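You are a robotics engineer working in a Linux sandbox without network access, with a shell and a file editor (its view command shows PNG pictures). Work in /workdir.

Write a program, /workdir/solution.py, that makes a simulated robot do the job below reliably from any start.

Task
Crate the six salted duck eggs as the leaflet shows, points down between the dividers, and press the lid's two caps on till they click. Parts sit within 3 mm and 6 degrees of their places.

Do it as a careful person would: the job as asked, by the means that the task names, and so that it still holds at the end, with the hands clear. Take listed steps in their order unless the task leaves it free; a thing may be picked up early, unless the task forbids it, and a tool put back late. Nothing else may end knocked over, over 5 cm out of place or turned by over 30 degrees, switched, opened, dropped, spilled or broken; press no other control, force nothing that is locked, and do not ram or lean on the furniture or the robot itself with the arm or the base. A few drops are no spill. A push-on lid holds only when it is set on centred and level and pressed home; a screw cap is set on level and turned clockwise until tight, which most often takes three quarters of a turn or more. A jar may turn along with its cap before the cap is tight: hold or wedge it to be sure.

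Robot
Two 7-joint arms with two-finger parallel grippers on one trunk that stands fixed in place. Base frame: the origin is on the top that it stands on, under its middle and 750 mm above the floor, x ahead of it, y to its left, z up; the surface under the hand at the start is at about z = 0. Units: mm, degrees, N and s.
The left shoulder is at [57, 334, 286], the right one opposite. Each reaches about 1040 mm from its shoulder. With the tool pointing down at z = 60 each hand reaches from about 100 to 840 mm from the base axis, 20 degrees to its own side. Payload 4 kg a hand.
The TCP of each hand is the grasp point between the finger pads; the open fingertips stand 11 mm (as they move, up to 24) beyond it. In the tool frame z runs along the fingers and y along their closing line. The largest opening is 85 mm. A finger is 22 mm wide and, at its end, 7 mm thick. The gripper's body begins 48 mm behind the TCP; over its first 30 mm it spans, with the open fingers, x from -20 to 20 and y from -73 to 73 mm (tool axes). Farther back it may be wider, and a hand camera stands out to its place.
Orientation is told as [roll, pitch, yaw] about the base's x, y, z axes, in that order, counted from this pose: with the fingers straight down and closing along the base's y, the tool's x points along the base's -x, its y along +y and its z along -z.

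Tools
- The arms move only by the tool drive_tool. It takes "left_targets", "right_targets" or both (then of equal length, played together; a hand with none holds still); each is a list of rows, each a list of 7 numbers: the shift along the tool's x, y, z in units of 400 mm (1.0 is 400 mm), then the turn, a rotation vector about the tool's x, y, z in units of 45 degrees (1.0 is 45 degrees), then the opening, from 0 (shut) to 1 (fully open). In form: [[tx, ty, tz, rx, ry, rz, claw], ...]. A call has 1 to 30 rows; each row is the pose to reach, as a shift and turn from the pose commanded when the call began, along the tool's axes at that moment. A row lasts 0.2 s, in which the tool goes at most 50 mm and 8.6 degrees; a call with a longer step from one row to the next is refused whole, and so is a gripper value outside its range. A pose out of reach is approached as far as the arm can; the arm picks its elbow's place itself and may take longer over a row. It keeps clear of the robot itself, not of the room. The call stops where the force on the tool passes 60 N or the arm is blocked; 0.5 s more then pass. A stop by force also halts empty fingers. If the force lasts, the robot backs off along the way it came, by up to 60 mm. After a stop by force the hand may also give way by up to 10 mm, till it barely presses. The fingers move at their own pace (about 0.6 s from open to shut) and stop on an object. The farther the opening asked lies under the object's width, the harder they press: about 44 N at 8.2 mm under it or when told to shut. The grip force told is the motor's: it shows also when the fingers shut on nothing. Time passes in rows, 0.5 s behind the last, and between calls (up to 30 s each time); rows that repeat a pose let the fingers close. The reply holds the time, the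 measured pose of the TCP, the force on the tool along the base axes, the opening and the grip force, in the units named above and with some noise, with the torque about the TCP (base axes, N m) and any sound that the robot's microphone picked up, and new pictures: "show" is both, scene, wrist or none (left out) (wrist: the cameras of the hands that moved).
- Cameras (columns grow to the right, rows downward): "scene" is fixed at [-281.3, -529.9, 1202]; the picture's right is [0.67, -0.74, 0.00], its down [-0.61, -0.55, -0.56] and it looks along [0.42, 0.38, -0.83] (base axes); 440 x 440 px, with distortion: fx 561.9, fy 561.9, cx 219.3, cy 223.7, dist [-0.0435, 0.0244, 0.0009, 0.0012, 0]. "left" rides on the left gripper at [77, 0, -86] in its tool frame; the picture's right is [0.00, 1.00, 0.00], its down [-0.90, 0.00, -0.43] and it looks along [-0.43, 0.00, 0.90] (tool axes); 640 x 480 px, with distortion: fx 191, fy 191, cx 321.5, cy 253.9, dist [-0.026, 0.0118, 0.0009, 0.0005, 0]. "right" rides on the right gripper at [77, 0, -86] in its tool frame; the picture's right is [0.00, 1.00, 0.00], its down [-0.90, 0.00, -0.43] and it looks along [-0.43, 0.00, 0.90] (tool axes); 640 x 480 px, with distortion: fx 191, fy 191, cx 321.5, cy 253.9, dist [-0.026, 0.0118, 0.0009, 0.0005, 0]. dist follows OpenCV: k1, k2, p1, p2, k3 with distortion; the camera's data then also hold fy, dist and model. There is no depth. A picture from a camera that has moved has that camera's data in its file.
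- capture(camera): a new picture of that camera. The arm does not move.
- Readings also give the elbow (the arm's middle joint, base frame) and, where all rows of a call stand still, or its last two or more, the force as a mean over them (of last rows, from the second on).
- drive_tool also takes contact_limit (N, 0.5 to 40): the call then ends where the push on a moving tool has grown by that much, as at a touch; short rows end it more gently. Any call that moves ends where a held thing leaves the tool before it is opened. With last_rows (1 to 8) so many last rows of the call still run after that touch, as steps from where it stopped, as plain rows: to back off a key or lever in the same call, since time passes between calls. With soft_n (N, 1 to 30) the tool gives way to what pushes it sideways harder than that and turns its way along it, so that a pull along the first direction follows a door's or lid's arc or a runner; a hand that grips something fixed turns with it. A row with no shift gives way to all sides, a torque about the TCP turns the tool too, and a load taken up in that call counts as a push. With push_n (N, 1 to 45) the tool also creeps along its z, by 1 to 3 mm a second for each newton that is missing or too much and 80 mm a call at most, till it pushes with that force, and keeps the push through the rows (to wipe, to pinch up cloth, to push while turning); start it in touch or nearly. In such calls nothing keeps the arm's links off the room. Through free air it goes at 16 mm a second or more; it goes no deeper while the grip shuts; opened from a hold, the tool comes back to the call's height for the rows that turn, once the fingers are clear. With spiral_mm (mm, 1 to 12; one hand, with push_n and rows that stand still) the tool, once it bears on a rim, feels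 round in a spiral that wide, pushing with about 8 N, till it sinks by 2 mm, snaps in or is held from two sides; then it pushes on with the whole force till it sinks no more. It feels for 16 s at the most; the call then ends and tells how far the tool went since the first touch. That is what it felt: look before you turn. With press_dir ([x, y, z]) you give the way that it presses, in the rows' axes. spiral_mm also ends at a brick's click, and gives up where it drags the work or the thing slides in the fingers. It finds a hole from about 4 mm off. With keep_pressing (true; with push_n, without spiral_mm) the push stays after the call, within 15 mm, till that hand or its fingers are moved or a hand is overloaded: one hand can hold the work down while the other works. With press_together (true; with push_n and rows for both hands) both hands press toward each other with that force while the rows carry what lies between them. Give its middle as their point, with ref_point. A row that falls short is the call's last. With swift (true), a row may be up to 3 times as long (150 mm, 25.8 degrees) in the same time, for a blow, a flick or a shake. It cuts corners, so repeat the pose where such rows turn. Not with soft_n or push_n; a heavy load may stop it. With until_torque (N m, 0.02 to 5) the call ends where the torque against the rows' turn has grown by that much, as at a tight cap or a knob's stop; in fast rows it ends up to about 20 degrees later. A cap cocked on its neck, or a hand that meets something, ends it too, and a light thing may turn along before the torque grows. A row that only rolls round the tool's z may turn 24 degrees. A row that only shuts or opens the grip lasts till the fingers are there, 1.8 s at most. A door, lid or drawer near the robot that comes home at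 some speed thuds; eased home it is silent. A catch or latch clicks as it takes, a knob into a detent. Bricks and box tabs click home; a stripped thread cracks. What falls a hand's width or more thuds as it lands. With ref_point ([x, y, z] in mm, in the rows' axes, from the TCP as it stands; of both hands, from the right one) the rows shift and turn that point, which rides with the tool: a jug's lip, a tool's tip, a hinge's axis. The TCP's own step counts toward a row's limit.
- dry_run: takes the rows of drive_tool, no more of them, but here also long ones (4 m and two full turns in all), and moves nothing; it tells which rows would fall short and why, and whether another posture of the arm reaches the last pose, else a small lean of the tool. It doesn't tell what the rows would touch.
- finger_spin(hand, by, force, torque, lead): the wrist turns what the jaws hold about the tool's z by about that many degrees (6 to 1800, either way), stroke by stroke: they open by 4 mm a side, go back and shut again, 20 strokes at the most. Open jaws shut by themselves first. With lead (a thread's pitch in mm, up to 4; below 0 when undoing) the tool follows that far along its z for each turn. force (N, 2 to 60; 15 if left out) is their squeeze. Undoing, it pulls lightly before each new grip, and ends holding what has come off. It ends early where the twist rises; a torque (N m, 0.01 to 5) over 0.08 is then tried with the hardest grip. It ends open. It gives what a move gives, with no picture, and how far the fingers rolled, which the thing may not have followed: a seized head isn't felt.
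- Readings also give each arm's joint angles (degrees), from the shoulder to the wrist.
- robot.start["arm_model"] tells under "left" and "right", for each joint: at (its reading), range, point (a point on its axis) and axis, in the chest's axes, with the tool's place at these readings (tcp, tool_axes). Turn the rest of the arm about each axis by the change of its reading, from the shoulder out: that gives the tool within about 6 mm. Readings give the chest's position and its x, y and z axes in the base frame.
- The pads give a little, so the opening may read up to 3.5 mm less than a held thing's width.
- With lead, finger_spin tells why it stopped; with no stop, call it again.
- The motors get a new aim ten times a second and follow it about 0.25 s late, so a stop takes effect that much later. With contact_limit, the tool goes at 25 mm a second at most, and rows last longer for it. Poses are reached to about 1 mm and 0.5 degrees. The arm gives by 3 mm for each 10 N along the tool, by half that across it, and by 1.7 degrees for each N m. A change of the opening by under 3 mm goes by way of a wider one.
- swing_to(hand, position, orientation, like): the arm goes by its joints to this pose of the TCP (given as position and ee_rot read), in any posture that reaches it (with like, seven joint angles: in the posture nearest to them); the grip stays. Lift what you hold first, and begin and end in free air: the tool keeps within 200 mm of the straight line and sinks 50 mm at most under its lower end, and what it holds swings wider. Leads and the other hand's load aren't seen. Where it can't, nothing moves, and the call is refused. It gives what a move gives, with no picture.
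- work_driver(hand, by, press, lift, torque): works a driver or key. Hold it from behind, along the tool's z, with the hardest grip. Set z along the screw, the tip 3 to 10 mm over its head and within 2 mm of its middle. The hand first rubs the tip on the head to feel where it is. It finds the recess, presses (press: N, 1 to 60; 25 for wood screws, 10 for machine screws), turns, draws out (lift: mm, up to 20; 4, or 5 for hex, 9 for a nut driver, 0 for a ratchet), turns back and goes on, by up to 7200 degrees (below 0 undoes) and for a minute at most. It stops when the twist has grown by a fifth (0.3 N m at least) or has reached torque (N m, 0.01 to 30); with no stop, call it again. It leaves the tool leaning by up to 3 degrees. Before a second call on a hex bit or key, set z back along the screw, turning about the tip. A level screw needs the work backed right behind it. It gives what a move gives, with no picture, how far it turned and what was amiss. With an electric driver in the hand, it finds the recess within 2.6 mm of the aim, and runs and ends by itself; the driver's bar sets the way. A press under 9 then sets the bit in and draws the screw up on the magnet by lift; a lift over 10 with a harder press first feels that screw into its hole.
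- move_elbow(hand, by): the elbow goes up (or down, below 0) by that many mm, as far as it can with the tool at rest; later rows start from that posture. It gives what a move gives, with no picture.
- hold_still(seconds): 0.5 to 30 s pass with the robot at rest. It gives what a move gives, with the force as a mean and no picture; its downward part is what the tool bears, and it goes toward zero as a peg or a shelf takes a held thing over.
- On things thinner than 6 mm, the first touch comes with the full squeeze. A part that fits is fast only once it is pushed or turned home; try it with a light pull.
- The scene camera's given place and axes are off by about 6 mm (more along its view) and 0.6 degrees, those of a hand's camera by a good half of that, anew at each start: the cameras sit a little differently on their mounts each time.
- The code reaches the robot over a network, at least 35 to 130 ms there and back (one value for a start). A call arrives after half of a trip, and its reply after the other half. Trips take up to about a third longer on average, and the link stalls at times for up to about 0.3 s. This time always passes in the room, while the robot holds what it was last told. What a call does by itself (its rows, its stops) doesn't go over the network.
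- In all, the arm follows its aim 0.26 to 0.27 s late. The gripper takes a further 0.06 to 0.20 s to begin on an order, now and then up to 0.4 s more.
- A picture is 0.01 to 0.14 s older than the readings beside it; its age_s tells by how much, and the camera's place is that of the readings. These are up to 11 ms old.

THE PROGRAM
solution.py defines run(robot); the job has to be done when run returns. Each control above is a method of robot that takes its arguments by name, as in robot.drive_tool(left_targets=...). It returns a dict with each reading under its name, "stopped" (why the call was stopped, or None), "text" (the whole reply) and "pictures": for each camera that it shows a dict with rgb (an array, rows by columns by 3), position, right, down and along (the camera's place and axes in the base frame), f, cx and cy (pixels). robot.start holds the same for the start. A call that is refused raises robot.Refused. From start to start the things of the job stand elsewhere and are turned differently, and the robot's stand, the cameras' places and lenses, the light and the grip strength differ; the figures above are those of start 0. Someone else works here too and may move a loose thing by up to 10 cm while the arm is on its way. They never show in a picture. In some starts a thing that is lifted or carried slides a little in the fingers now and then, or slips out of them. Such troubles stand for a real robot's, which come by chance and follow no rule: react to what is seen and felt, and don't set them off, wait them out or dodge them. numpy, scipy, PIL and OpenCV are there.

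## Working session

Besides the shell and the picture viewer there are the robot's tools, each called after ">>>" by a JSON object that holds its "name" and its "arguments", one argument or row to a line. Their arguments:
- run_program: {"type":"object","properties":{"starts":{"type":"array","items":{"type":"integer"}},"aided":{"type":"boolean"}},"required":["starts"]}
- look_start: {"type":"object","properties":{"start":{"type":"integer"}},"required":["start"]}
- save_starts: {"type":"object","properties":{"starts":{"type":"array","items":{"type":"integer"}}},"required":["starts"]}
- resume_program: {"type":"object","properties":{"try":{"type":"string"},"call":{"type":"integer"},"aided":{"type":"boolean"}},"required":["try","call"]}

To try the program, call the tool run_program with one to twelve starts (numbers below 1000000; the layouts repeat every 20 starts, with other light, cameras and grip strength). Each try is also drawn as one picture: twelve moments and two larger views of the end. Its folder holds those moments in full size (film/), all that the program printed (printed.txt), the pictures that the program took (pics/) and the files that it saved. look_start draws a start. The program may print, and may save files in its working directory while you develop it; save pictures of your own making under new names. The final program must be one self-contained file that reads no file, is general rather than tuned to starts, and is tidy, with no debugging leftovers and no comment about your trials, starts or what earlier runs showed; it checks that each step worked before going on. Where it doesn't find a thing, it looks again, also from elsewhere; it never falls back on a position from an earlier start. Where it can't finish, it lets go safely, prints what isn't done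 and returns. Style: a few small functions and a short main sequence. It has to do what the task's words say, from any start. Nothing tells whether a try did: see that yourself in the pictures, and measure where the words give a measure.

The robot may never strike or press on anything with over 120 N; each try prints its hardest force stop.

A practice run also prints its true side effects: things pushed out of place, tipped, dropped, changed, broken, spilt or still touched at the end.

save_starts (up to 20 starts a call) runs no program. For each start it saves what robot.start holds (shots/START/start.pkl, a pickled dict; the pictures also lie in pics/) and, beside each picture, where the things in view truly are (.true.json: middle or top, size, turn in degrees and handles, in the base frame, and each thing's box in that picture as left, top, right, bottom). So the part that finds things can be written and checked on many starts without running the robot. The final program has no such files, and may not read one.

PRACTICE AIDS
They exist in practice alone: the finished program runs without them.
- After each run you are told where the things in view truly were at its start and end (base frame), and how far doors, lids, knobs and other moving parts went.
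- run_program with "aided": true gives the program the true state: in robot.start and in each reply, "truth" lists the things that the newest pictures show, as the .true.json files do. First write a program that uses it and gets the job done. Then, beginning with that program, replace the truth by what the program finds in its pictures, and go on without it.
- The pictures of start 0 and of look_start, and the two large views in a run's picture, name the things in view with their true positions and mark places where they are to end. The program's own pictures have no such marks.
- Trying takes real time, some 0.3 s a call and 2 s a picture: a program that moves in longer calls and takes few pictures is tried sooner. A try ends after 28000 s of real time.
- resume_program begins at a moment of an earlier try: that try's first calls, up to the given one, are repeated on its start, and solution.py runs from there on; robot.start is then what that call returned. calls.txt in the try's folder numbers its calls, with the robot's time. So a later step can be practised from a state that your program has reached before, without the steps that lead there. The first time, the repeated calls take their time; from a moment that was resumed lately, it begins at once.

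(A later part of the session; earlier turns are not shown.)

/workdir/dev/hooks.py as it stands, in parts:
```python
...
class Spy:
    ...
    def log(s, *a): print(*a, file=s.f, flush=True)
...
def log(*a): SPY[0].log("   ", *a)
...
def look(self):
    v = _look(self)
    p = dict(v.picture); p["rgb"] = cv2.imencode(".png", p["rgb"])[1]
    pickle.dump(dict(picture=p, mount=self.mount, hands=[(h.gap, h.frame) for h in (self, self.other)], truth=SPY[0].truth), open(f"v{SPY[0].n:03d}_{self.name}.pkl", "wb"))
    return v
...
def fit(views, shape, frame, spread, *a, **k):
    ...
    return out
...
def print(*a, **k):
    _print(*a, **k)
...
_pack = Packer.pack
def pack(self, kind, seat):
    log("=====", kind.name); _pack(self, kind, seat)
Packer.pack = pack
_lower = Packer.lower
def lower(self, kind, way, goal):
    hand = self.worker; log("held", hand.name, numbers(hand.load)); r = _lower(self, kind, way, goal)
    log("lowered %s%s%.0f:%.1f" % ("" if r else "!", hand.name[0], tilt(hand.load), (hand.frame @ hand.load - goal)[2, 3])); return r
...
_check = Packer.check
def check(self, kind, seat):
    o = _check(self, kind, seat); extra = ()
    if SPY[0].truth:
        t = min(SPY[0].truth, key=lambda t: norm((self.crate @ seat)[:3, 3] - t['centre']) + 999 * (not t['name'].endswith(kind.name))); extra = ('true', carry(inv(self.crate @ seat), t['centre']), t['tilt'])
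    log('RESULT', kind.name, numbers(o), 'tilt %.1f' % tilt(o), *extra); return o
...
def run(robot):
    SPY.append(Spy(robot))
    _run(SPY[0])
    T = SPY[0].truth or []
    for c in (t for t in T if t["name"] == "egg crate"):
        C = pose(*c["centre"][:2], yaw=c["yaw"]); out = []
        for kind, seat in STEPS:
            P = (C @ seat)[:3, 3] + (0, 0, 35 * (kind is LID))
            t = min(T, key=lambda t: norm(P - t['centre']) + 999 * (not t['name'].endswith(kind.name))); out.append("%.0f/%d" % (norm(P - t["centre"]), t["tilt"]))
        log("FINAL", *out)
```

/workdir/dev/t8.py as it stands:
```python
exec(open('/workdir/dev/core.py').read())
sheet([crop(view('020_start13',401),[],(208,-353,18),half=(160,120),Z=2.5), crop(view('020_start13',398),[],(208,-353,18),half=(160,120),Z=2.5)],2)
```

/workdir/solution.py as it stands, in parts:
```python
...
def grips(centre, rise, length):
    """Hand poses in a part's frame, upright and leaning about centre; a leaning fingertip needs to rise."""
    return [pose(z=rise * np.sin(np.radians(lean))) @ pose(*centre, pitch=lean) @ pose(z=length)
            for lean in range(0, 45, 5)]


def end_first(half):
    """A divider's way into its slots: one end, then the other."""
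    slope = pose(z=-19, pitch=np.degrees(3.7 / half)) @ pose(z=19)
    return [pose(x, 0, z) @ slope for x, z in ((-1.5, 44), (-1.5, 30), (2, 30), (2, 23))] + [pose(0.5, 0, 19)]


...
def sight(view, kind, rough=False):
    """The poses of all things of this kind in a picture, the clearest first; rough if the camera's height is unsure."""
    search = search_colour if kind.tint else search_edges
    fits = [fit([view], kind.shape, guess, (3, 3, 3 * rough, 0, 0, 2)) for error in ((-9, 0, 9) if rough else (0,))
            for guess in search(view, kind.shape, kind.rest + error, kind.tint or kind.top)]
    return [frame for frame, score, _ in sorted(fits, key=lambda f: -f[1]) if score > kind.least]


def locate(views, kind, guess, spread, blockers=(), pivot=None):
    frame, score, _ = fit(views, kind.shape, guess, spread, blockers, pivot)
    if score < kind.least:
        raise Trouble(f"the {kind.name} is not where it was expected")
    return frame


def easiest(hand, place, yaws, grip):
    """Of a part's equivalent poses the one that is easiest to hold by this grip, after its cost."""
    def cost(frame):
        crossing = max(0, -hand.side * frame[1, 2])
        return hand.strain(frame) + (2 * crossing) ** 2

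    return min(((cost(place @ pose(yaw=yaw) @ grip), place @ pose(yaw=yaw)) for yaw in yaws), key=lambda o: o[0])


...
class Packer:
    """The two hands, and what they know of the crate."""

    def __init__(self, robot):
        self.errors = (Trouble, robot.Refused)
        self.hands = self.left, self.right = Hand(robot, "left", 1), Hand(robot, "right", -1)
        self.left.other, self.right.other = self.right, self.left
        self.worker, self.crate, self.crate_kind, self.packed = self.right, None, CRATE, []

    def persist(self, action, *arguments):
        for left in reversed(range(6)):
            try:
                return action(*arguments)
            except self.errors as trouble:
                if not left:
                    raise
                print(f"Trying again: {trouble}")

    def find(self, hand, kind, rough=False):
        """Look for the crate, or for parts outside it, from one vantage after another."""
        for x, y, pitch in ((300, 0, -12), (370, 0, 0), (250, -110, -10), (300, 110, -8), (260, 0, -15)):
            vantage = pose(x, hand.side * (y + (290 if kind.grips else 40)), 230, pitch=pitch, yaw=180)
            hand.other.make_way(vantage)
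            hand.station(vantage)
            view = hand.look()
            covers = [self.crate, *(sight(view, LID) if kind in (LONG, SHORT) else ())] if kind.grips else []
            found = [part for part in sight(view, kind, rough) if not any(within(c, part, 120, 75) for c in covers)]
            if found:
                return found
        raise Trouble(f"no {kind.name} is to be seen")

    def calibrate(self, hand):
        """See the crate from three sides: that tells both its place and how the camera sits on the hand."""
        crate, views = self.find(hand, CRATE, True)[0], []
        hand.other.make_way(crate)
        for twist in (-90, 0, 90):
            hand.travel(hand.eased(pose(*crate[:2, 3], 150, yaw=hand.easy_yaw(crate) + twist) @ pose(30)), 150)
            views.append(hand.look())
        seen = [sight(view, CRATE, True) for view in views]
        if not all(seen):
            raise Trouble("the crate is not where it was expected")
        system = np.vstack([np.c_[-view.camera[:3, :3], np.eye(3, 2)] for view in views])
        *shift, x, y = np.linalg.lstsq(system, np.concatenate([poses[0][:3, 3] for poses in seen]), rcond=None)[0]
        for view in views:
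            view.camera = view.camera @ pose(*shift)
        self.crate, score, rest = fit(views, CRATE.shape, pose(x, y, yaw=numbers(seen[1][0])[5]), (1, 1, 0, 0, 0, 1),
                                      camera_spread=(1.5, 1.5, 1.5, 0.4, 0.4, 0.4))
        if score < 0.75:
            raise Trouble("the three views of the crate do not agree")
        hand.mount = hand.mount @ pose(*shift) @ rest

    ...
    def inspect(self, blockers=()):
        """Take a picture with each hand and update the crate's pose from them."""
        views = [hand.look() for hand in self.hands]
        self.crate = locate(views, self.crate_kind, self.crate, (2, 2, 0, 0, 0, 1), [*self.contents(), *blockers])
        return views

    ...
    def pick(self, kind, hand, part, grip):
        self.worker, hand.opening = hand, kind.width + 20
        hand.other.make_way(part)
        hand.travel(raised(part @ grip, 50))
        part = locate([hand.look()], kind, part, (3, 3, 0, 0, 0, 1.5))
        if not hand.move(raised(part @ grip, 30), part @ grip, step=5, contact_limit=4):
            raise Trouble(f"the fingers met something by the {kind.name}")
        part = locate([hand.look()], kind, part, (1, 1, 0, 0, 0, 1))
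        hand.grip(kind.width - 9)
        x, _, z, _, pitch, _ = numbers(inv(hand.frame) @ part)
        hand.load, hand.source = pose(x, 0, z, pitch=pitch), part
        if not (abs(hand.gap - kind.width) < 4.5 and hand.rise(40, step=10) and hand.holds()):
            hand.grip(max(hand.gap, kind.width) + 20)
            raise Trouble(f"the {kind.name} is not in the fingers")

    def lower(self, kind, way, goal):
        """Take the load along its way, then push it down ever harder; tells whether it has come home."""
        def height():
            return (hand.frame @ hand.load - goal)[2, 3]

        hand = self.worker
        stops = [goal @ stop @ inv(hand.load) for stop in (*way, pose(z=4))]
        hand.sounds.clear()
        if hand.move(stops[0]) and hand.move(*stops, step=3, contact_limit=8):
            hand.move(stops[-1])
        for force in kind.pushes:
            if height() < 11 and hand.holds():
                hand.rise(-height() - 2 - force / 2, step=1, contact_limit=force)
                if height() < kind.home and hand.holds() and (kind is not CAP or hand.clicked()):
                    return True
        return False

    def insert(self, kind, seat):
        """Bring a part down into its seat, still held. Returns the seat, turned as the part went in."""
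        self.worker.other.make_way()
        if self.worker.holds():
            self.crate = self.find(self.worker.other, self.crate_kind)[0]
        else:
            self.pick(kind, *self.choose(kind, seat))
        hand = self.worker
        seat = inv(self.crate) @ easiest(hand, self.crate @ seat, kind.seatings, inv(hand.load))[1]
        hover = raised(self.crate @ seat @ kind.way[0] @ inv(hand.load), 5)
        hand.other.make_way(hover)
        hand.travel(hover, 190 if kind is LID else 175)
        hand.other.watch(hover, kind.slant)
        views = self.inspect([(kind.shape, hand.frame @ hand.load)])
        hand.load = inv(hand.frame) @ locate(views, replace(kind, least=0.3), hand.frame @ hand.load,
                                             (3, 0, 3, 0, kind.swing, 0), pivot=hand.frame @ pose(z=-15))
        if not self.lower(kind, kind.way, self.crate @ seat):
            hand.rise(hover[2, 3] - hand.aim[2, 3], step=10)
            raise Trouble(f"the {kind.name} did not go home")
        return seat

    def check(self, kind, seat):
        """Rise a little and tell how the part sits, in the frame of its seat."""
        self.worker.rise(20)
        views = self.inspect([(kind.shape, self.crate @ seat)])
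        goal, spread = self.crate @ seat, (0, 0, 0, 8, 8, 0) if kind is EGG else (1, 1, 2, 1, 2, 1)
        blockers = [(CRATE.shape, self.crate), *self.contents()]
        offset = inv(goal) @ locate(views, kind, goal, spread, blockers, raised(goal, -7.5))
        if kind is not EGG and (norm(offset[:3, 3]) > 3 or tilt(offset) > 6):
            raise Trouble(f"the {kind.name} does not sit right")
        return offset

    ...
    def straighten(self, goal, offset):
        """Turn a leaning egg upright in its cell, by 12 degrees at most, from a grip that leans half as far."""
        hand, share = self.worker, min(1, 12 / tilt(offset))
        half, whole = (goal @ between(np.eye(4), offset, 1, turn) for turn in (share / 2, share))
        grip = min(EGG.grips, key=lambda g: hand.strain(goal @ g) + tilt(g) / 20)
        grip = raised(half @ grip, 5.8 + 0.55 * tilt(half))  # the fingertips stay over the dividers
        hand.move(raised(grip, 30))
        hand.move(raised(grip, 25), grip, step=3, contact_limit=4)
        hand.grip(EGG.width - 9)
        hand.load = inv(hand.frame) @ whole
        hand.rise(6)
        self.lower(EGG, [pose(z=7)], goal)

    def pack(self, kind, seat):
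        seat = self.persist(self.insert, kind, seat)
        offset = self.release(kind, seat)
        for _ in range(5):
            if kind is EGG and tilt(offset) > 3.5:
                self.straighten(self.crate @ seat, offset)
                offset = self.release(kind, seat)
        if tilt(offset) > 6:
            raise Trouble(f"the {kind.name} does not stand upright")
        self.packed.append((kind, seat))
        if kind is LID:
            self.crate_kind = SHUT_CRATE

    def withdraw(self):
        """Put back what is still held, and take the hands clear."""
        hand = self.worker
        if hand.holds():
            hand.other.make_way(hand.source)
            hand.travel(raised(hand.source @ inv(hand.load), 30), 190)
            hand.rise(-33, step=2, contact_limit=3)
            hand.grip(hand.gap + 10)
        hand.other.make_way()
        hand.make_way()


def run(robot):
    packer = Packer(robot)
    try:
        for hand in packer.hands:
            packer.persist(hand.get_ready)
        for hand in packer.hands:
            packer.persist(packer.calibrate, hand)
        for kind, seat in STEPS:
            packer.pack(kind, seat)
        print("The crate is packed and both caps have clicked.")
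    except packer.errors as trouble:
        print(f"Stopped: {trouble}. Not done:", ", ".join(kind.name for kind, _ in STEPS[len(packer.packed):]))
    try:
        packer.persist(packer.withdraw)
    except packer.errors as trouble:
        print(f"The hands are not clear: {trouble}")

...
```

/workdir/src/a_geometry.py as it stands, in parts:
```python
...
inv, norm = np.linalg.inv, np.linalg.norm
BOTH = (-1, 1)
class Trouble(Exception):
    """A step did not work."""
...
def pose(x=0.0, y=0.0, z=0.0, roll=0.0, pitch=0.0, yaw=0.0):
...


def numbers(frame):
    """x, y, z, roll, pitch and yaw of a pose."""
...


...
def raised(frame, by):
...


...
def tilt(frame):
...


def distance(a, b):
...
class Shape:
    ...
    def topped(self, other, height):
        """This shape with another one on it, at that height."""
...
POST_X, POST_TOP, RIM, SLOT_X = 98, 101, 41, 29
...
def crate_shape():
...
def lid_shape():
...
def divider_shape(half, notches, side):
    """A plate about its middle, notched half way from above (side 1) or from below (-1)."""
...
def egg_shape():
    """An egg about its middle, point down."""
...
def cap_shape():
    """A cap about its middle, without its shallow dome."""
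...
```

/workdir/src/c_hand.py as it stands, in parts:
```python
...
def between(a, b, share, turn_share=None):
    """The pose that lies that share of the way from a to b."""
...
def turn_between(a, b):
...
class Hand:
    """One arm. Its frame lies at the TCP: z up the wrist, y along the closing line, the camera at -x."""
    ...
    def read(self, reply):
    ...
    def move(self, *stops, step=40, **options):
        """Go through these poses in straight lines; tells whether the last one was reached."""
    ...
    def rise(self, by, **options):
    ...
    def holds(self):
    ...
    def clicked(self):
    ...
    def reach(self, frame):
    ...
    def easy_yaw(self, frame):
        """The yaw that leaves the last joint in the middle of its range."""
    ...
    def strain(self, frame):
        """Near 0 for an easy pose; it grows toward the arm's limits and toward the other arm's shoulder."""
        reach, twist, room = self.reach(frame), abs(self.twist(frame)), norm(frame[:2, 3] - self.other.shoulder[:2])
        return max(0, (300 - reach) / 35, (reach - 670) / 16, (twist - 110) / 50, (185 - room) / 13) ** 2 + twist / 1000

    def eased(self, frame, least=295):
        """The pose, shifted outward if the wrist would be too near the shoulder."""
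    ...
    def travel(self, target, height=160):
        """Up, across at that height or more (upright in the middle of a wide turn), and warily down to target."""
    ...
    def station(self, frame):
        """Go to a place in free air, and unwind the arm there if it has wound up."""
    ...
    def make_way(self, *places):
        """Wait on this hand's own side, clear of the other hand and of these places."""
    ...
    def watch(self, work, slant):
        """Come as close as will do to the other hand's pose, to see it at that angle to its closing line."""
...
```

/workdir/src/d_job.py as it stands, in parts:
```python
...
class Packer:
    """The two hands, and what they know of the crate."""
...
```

View /workdir/pics/a.png

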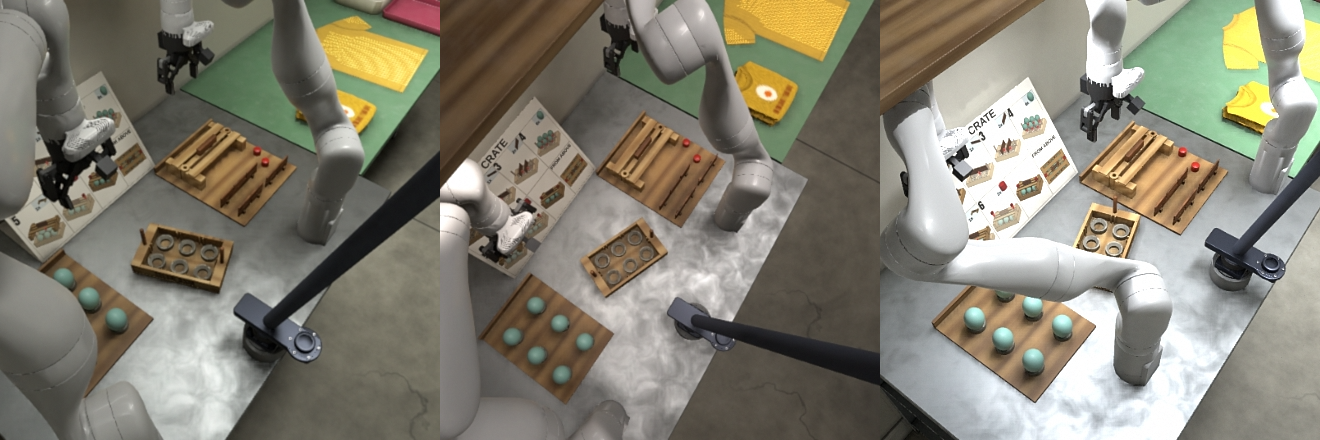

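```bash
cd /workdir && sed -i "s/view('020_start13',398)/view('020_start13',397)/" dev/t8.py && python3 dev/t8.py; grep -n 'TRUE crate parts board' runs/020_start10/log.txt; grep -B6 'TRUE crate parts board (29[4-7]' runs/020_start10/log.txt | grep -v INHAND | cut -c1-170 | head -30
```

```text
16:      TRUE crate parts board (299.0, -314.0, 15.0) 0 -98.0 
958:      TRUE crate parts board (294.0, -316.0, 15.0) 0 -98.0 
375 capture right
    fit 1 [23 23 18] [ 207.9 -388.3   18.     0.     0.   -75. ] d [ 0.3 -0.2  0.   0.   0.   0. ] score 0.88
376 drive r 680.9 {'contact_limit': 4} [209.5, -395.1, 33.9] [0.3, 24.9, -75.2] F [0.5, -0.3, -0.4] g 43.2 0.0 j [-58, 36, -15, 140, -8, 25, 157]
377 capture right
    fit 1 [23 23 18] [ 208.3 -388.1   18.     0.     0.   -75. ] d [-0.1  0.5  0.   0.   0.   0. ] score 0.83
378 drive r 682.9  [209.7, -395.0, 34.4] [-0.2, 24.7, -75.4] F [1.6, -0.8, 3.8] g 22.9 27.4 j [-57, 36, -14, 140, -8, 25, 156]
      TRUE crate parts board (294.0, -316.0, 15.0) 0 -98.0 
```

View /workdir/pics/a.png

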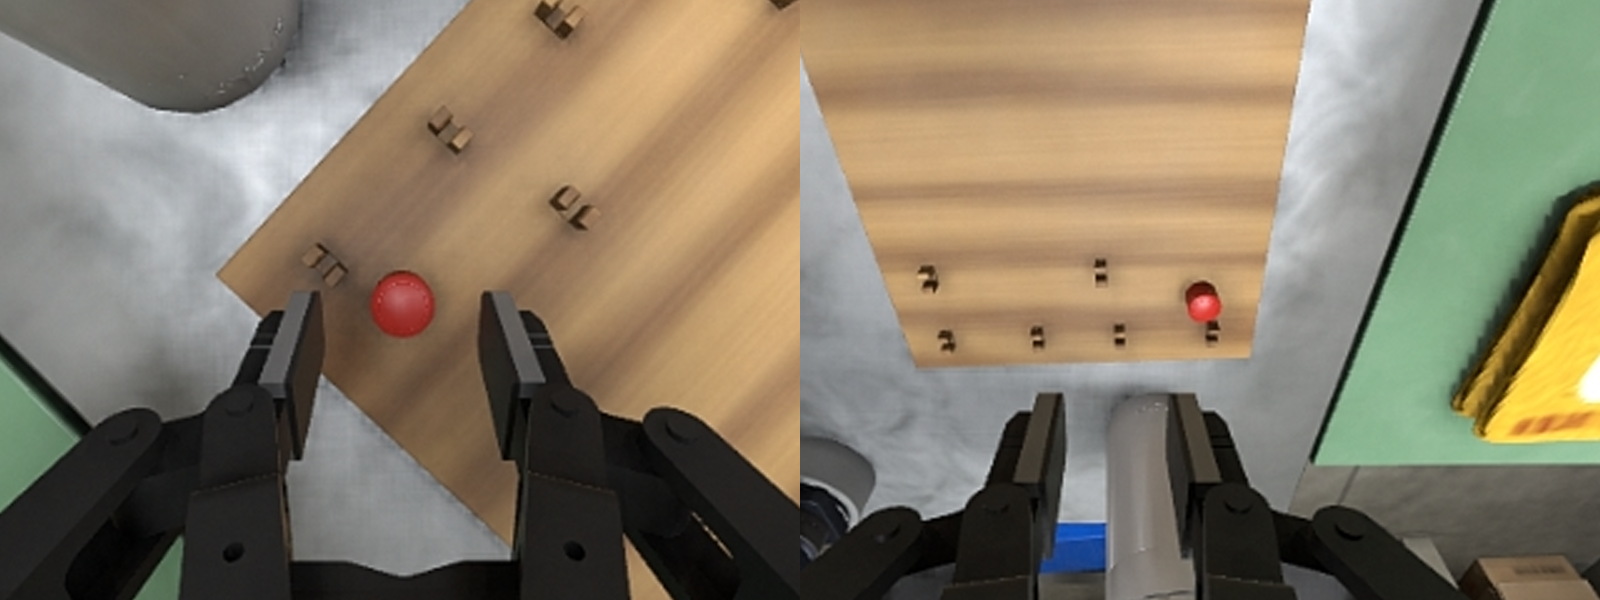

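```bash
cd /workdir && cat > dev/x1.py <<'E'

def run(robot):
    p = Packer(robot); h = [a for a in p.hands if a.holds()][0]; h.opening = 14; h.sounds.clear()
    out = []
    for k in range(26):
        z = h.aim.copy(); h.move(raised(z, -0.6), raised(z, -0.6), raised(z, -0.6))
        out.append("%.1f:%.0f%s" % (h.frame[2, 3], h.reply[h.name + "_contact_force"][2], "*" * h.clicked()))
        if h.clicked(): break
    print(*out)
E
dev/B dev/x1.py
```

```text
(no output)
```

>>> {"name": "resume_program", "arguments": {
  "try": "020_start3",
  "call": 384,
  "aided": true
}}

```text
start 3: the program ran to its end; ended at 700 s after 12 calls; force stops 0; side effects: asin knob0 is still touched; picture: runs/021_start3/film.png
truly, at the start (base frame, mm): egg crate middle [349.0, 114.0, 51.0], turned -125.0 degrees; salted duck egg middle [275.0, 437.0, 40.0], turned -92.0 degrees; salted duck egg middle [270.0, 338.0, 40.0], turned -92.0 degrees; salted duck egg middle [360.0, 434.0, 40.0], turned -92.0 degrees; salted duck egg middle [355.0, 334.0, 40.0], turned -92.0 degrees; salted duck egg middle [444.0, 430.0, 40.0], turned -92.0 degrees; salted duck egg middle [440.0, 330.0, 40.0], turned -92.0 degrees; long divider middle [288.0, -173.0, 29.0], turned -96.0 degrees; short divider middle [236.0, -142.0, 29.0], turned -6.0 degrees; short divider middle [223.0, -273.0, 29.0], turned -6.0 degrees; slatted lid middle [430.0, -216.0, 43.0], turned -91.0 degrees; post cap middle [270.0, -297.0, 18.0], turned -96.0 degrees; post cap middle [313.0, -327.0, 18.0], turned -96.0 degrees; egg board middle [372.0, 383.0, 15.0], turned -92.0 degrees; egg crate leaflet middle [646.0, 109.0, 133.0], turned -90.0 degrees; crate parts board middle [358.0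, -221.0, 15.0], turned -96.0 degrees
truly, at the end (base frame, mm): egg crate middle [347.0, 113.0, 51.0], turned -125.0 degrees; salted duck egg middle [371.0, 96.0, 43.0], turned -62.0 degrees; salted duck egg middle [323.0, 130.0, 43.0], turned -65.0 degrees; salted duck egg middle [405.0, 144.0, 43.0], turned 175.0 degrees; salted duck egg middle [356.0, 178.0, 44.0], turned -86.0 degrees; salted duck egg middle [338.0, 49.0, 43.0], turned -95.0 degrees; salted duck egg middle [290.0, 82.0, 44.0], turned -173.0 degrees; long divider middle [348.0, 113.0, 30.0], turned -125.0 degrees; short divider middle [331.0, 89.0, 30.0], turned -125.0 degrees; short divider middle [364.0, 137.0, 30.0], turned 55.0 degrees; slatted lid middle [347.0, 113.0, 76.0], turned -125.0 degrees; post cap middle [291.0, 32.0, 98.0], turned -70.0 degrees; post cap middle [403.0, 193.0, 98.0], turned -160.0 degrees; crate parts board middle [358.0, -221.0, 15.0], turned -96.0 degrees; egg crate leaflet middle [646.0, 109.0, 133.0], turned -90.0 degrees; egg board middle [372.0, 383.0, 15.0], turned -93.0 degrees
118.2:-0 118.2:-1 117.1:0 117.1:0 116.5:2 116.4:3 116.4:3 116.3:5 116.3:4 116.1:7 116.1:7 115.1:8*
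```

```bash
cd /workdir && cp -r src /tmp/src_020 && cat > dev/ed.py <<'E'
def sub(f,a,b):
    f={'g':'a_geometry','v':'b_vision','h':'c_hand','j':'d_job'}.get(f,f); f=f if '/' in f else f'/workdir/src/{f}.py'
    s=open(f).read(); assert s.count(a)==1,(f,a,s.count(a)); open(f,'w').write(s.replace(a,b))
E
cat > src/d_job.py <<'E'


# ---------------------------------------------------------------- the parts

def grips(centre, rise, length):
    """Hand poses in a part's frame, upright and leaning about centre; a leaning fingertip needs to rise."""
    return [pose(z=rise * np.sin(np.radians(lean))) @ pose(*centre, pitch=lean) @ pose(z=length)
            for lean in range(0, 45, 5)]


def end_first(half):
    """A divider's way into its slots: one end, then the other."""
    slope = pose(z=-19, pitch=np.degrees(3.7 / half)) @ pose(z=19)
    return [pose(x, 0, z) @ slope for x, z in ((-1.5, 44), (-1.5, 30), (2, 30), (2, 23))] + [pose(0.5, 0, 19)]


@dataclass(eq=False)
class Kind:
    name: str
    shape: Shape
    rest: float                  # height of its frame where it is laid out
    least: float                 # least share of its outline that has to be seen
    top: float = None            # it is sought by the edges at this height ...
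    tint: tuple = None           # ... or by this colour
    seats: list = None           # its places, in the crate's frame
    width: float = 0             # between the fingers
    grips: list = None
    turns: tuple = (0, 180)      # yaws at which it may be picked up
    seatings: tuple = (0, 180)   # yaws at which it may be put in
    way: list = None             # poses on the way down to its seat
    slant: float = 0             # the watching camera's angle to the closing line
    swing: float = 4             # how far it may have turned in the fingers
    pushes: tuple = (8, 12, 16)  # the forces with which it is pushed down, one after another
    home: float = 3.5            # it may be let go this high over its seat


ANY_YAW = range(0, 360, 15)
CRATE = Kind("crate", crate_shape(), 0, 0.55, top=40.6)
LONG = Kind("long divider", divider_shape(84.6, (-SLOT_X, SLOT_X), 1), 29, 0.38, tint=(0, 0, -0.7),
            seats=[pose(z=30)], width=4, grips=grips((0, 0, 0), 11, 24), way=end_first(85))
SHORT = replace(LONG, name="short divider", shape=divider_shape(55.6, (0,), -1),
                seats=[pose(SLOT_X * s, 0, 30, yaw=90) for s in BOTH],
                grips=grips((18, 0, 0), 11, 24), way=end_first(56))
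EGG = Kind("egg", egg_shape(), 40, 0.45, tint=(-5, 5, 0),
           seats=[pose(x, y, 43.2, yaw=-45 * np.sign(x * y)) for x, y in CELLS],
           width=45, grips=grips((0, 0, 1.5), 10, 21.7), turns=ANY_YAW,
           way=[pose(z=42)], slant=65, swing=0, pushes=(2.5,), home=8)
LID = Kind("lid", lid_shape(), 8, 0.55, top=45, seats=[pose(z=RIM)],
           width=14, grips=grips((0, 0, 47), 11, 24), way=[pose(z=68)])
CAP = Kind("cap", cap_shape(), 18, 0.45, tint=(1.3, -2.6, 1.3),
           seats=[pose(POST_X * s, 0, POST_TOP - 3) for s in BOTH],
           width=23, grips=grips((0, 0, 2), 7, 16), turns=ANY_YAW, seatings=ANY_YAW,
           way=[pose(z=22)], slant=65, swing=2, pushes=(18, 26, 36))
SHUT_CRATE = replace(CRATE, shape=CRATE.shape.topped(LID.shape, RIM), least=0.5, top=RIM + LID.top)
STEPS = [kind for kind in (LONG, SHORT, EGG, LID, CAP) for _ in kind.seats]


def sight(view, kind, rough=False):
    """The poses of all things of this kind in a picture, the clearest first; rough if the camera's height is unsure."""
    search, found = search_colour if kind.tint else search_edges, []
    fits = [fit([view], kind.shape, guess, (3, 3, 3 * rough, 0, 0, 2)) for error in ((-9, 0, 9) if rough else (0,))
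            for guess in search(view, kind.shape, kind.rest + error, kind.tint or kind.top)]
    for frame, score, _ in sorted(fits, key=lambda f: -f[1]):
        if score > kind.least and all(distance(frame, other) > 20 for other in found):
            found.append(frame)
    return found


def locate(views, kind, guess, spread, blockers=(), pivot=None):
    frame, score, _ = fit(views, kind.shape, guess, spread, blockers, pivot)
    if score < kind.least:
        raise Trouble(f"the {kind.name} is not where it was expected")
    return frame


def easiest(hand, place, yaws, grip):
    """Of a part's equivalent poses the one that is easiest to hold by this grip, after its cost."""
    def cost(frame):
        crossing = max(0, -hand.side * frame[1, 2])
        return hand.strain(frame) + (2 * crossing) ** 2

    return min(((cost(place @ pose(yaw=yaw) @ grip), place @ pose(yaw=yaw)) for yaw in yaws), key=lambda o: o[0])


def within(frame, other, half_x, half_y):
    return (abs(numbers(inv(frame) @ other)[:2]) < (half_x, half_y)).all()


def clear_turns(kind, part, obstacles):
    """The yaws at which the fewest obstacles are in the fingers' way."""
    clashes = [sum(within(part @ pose(yaw=turn), other, 30, 50) for other in obstacles) for turn in kind.turns]
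    return [turn for turn, count in zip(kind.turns, clashes) if count == min(clashes)]


# ---------------------------------------------------------------- the job

class Packer:
    """The two hands, and what they know of the crate."""

    def __init__(self, robot):
        self.errors = (Trouble, robot.Refused)
        self.hands = self.left, self.right = Hand(robot, "left", 1), Hand(robot, "right", -1)
        self.left.other, self.right.other = self.right, self.left
        self.crate, self.crate_kind, self.packed = None, CRATE, []
        self.worker, self.seat, self.snags = self.right, None, []

    def persist(self, action, *arguments):
        for tries_left in reversed(range(6)):
            try:
                return action(*arguments)
            except self.errors as trouble:
                if not tries_left:
                    raise
                print(f"Trying again: {trouble}")

    def find(self, hand, kind, rough=False):
        """Look for the crate, or for parts outside it, from one vantage after another."""
        for x, y, pitch in ((300, 0, -12), (370, 0, 0), (250, -110, -10), (300, 110, -8), (260, 0, -15)):
            vantage = pose(x, hand.side * (y + (290 if kind.seats else 40)), 230, pitch=pitch, yaw=180)
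            hand.other.make_way(vantage)
            hand.station(vantage)
            view = hand.look()
            covers = [self.crate, *(sight(view, LID) if kind in (LONG, SHORT) else ())] if kind.seats else []
            found = [part for part in sight(view, kind, rough) if not any(within(c, part, 120, 75) for c in covers)]
            if found:
                return found
        raise Trouble(f"no {kind.name} is to be seen")

    def calibrate(self, hand):
        """See the crate from three sides: that tells both its place and how the camera sits on the hand."""
        crate, views = self.find(hand, CRATE, True)[0], []
        hand.other.make_way(crate)
        for twist in (-90, 0, 90):
            hand.travel(hand.eased(pose(*crate[:2, 3], 150, yaw=hand.easy_yaw(crate) + twist) @ pose(30)), 150)
            views.append(hand.look())
        seen = [sight(view, CRATE, True) for view in views]
        if not all(seen):
            raise Trouble("the crate is not where it was expected")
        system = np.vstack([np.c_[-view.camera[:3, :3], np.eye(3, 2)] for view in views])
        *shift, x, y = np.linalg.lstsq(system, np.concatenate([poses[0][:3, 3] for poses in seen]), rcond=None)[0]
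        for view in views:
            view.camera = view.camera @ pose(*shift)
        self.crate, score, rest = fit(views, CRATE.shape, pose(x, y, yaw=numbers(seen[1][0])[5]), (1, 1, 0, 0, 0, 1),
                                      camera_spread=(1.5, 1.5, 1.5, 0.4, 0.4, 0.4))
        if score < 0.75:
            raise Trouble("the three views of the crate do not agree")
        hand.mount = hand.mount @ pose(*shift) @ rest

    def find_crate(self, hand):
        """Seek the crate anew; of its two equivalent poses keep the one that it had."""
        found = self.find(hand, self.crate_kind)[0]
        self.crate = min(found, found @ pose(yaw=180), key=lambda frame: turn_between(frame, self.crate))

    @property
    def goal(self):
        return self.crate @ self.seat

    def contents(self):
        return [(kind.shape, self.crate @ seat) for kind, seat in self.packed]

    def inspect(self, *blockers):
        """Take a picture with each hand and update the crate's pose from them."""
        views = [hand.look() for hand in self.hands]
        self.crate = locate(views, self.crate_kind, self.crate, (2, 2, 0, 0, 0, 1), [*self.contents(), *blockers])
        return views

    def choose(self, kind):
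        """Find a part and settle its seat and its hand; returns its pose and the grip with the least strain."""
        scout = self.left if kind is EGG else self.right
        part, *others = self.find(scout, kind)
        turns = clear_turns(kind, part, others + self.snags)
        free = [seat for seat in kind.seats if all(distance(seat, taken) > 1 for _, taken in self.packed)]
        free.sort(key=lambda seat: -scout.reach(self.crate @ seat))
        nearer = sum(scout.reach(other) < scout.reach(part) for other in others)
        self.seat = free[min(nearer, len(free) - 1)]  # the most cramped parts get the roomiest seats

        def option(hand, grip):
            cost, turned = easiest(hand, part, turns, grip)
            cost += easiest(hand, self.goal, kind.seatings, grip)[0]
            return cost + tilt(grip) / 20 + (hand is not scout), hand, turned, grip

        _, self.worker, part, grip = min((option(h, g) for h in self.hands for g in kind.grips), key=lambda o: o[0])
        return part, grip

    def pick(self, kind, part, grip):
        hand = self.worker
        hand.other.make_way(part)
        hand.opening = kind.width + 20
        hand.travel(raised(part @ grip, 50))
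        part = locate([hand.look()], kind, part, (3, 3, 0, 0, 0, 1.5))
        hand.opening = kind.width + 13
        if not hand.move(raised(part @ grip, 30), part @ grip, step=5, contact_limit=4):
            self.snags.append(part @ pose(y=45))
            raise Trouble(f"the fingers met something by the {kind.name}")
        part = locate([hand.look()], kind, part, (1, 1, 0, 0, 0, 1))
        hand.grip(kind.width - 9)
        x, _, z, _, pitch, _ = numbers(inv(hand.frame) @ part)
        hand.load, hand.source = pose(x, 0, z, pitch=pitch), part
        if not (abs(hand.gap - kind.width) < 4.5 and hand.rise(40, step=10) and hand.holds()):
            hand.grip(max(hand.gap, kind.width) + 20)
            self.snags.append(part @ pose(y=45))
            raise Trouble(f"the {kind.name} is not in the fingers")

    def lower(self, kind, way):
        """Take the load along its way, then push it down ever harder; tells whether it has come home."""
        def height():
            return (hand.frame @ hand.load - self.goal)[2, 3]

        hand = self.worker
        stops = [self.goal @ stop @ inv(hand.load) for stop in (*way, pose(z=4))]
        hand.sounds.clear()
        if hand.move(stops[0]) and hand.move(*stops, step=3, contact_limit=8):
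            hand.move(stops[-1])
        for force in kind.pushes:
            if height() < 11 and hand.holds():
                hand.rise(-height() - 2 - force / 2, step=1, contact_limit=force)
                if height() < kind.home and hand.holds() and (kind is not CAP or hand.clicked()):
                    return True
        return False

    def insert(self, kind):
        """Bring a part down into a seat; it is still held at the end."""
        self.worker.other.make_way()
        if self.worker.holds():
            self.find_crate(self.worker.other)
        else:
            self.pick(kind, *self.choose(kind))
        hand = self.worker
        self.seat = inv(self.crate) @ easiest(hand, self.goal, kind.seatings, inv(hand.load))[1]
        hover = raised(self.goal @ kind.way[0] @ inv(hand.load), 5)
        hand.other.make_way(hover)
        hand.travel(hover, 190 if kind is LID else 175)
        hand.other.watch(hover, kind.slant)
        held = hand.frame @ hand.load
        hand.load = inv(hand.frame) @ locate(self.inspect((kind.shape, held)), replace(kind, least=0.3), held,
                                             (3, 0, 3, 0, kind.swing, 0), pivot=hand.frame @ pose(z=-15))
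        if not self.lower(kind, kind.way):
            hand.rise(hover[2, 3] - hand.aim[2, 3], step=10)
            raise Trouble(f"the {kind.name} did not go home")

    def check(self, kind):
        """Rise a little and tell how the part sits, in the frame of its seat."""
        self.worker.rise(20)
        views = self.inspect((kind.shape, self.goal))
        spread = (0, 0, 0, 8, 8, 0) if kind is EGG else (1, 1, 2, 1, 2, 1)
        blockers = [(CRATE.shape, self.crate), *self.contents()]
        offset = inv(self.goal) @ locate(views, kind, self.goal, spread, blockers, pivot=raised(self.goal, -7.5))
        if kind is not EGG and (norm(offset[:3, 3]) > 3 or tilt(offset) > 6):
            raise Trouble(f"the {kind.name} does not sit right")
        return offset

    def release(self, kind):
        self.worker.grip(kind.width + 5)
        self.worker.rise(35, step=20)
        return self.persist(self.check, kind)

    def straighten(self, offset):
        """Turn a leaning egg upright in its cell, by 12 degrees at most, from a grip that leans half as far."""
        hand, share = self.worker, min(1, 12 / tilt(offset))
        half, whole = (self.goal @ between(np.eye(4), offset, 1, turn) for turn in (share / 2, share))
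        grip = min(EGG.grips, key=lambda g: hand.strain(self.goal @ g) + tilt(g) / 20)
        grip = raised(half @ grip, 5.8 + 0.55 * tilt(half))  # the fingertips stay over the dividers
        hand.move(raised(grip, 30))
        hand.move(raised(grip, 25), grip, step=3, contact_limit=4)
        hand.grip(EGG.width - 9)
        hand.load = inv(hand.frame) @ whole
        hand.rise(6)
        self.lower(EGG, [pose(z=7)])

    def pack(self, kind):
        self.persist(self.insert, kind)
        offset = self.release(kind)
        for _ in range(5):
            if kind is EGG and tilt(offset) > 3.5:
                self.straighten(offset)
                offset = self.release(kind)
        if tilt(offset) > 6:
            raise Trouble(f"the {kind.name} does not stand upright")
        self.packed.append((kind, self.seat))
        self.snags.clear()
        if kind is LID:
            self.crate_kind = SHUT_CRATE

    def withdraw(self):
        """Put back what is still held, and take the hands clear."""
        hand = self.worker
        if hand.holds():
            hand.other.make_way(hand.source)
            hand.travel(raised(hand.source @ inv(hand.load), 30), 190)
            hand.rise(-33, step=2, contact_limit=3)
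            hand.grip(hand.gap + 10)
        hand.other.make_way()
        hand.make_way()


def run(robot):
    packer = Packer(robot)
    try:
        for hand in packer.hands:
            packer.persist(hand.get_ready)
        for hand in packer.hands:
            packer.persist(packer.calibrate, hand)
        for kind in STEPS:
            packer.pack(kind)
        print("The crate is packed and both caps have clicked.")
    except packer.errors as trouble:
        print(f"Stopped: {trouble}. Not done:", ", ".join(kind.name for kind in STEPS[len(packer.packed):]))
    try:
        packer.persist(packer.withdraw)
    except packer.errors as trouble:
        print(f"The hands are not clear: {trouble}")
E
sed -i 's/SEATS/CELLS/g' src/a_geometry.py
python3 - <<'E'
exec(open('/workdir/dev/ed.py').read())
sub('h','''        return max(0, (300 - reach) / 35, (reach - 670) / 16, (twist - 110) / 50, (185 - room) / 13) ** 2 + twist / 1000
''','''        limits = (300 - reach) / 35, (272 - reach) / 8, (reach - 670) / 16, (twist - 110) / 50, (185 - room) / 13
        return max(0, *limits) ** 2 + twist / 1000
''')
k='/workdir/dev/hooks.py'
sub(k,'''def pack(self, kind, seat):
    log("=====", kind.name); _pack(self, kind, seat)''','''def pack(self, kind):
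    log("=====", kind.name); _pack(self, kind)''')
sub(k,'def lower(self, kind, way, goal):\n    hand = self.worker;','def lower(self, kind, way):\n    hand = self.worker; goal = self.goal;')
sub(k,'_lower(self, kind, way, goal)','_lower(self, kind, way)')
sub(k,'def check(self, kind, seat):\n    o = _check(self, kind, seat);','def check(self, kind):\n    o = _check(self, kind); seat = self.seat;')
sub(k,'for kind, seat in STEPS:','for kind, seat in [(k, s) for k in (LONG, SHORT, EGG, LID, CAP) for s in k.seats]:')
E
dev/B
```

```text
(no output)
```

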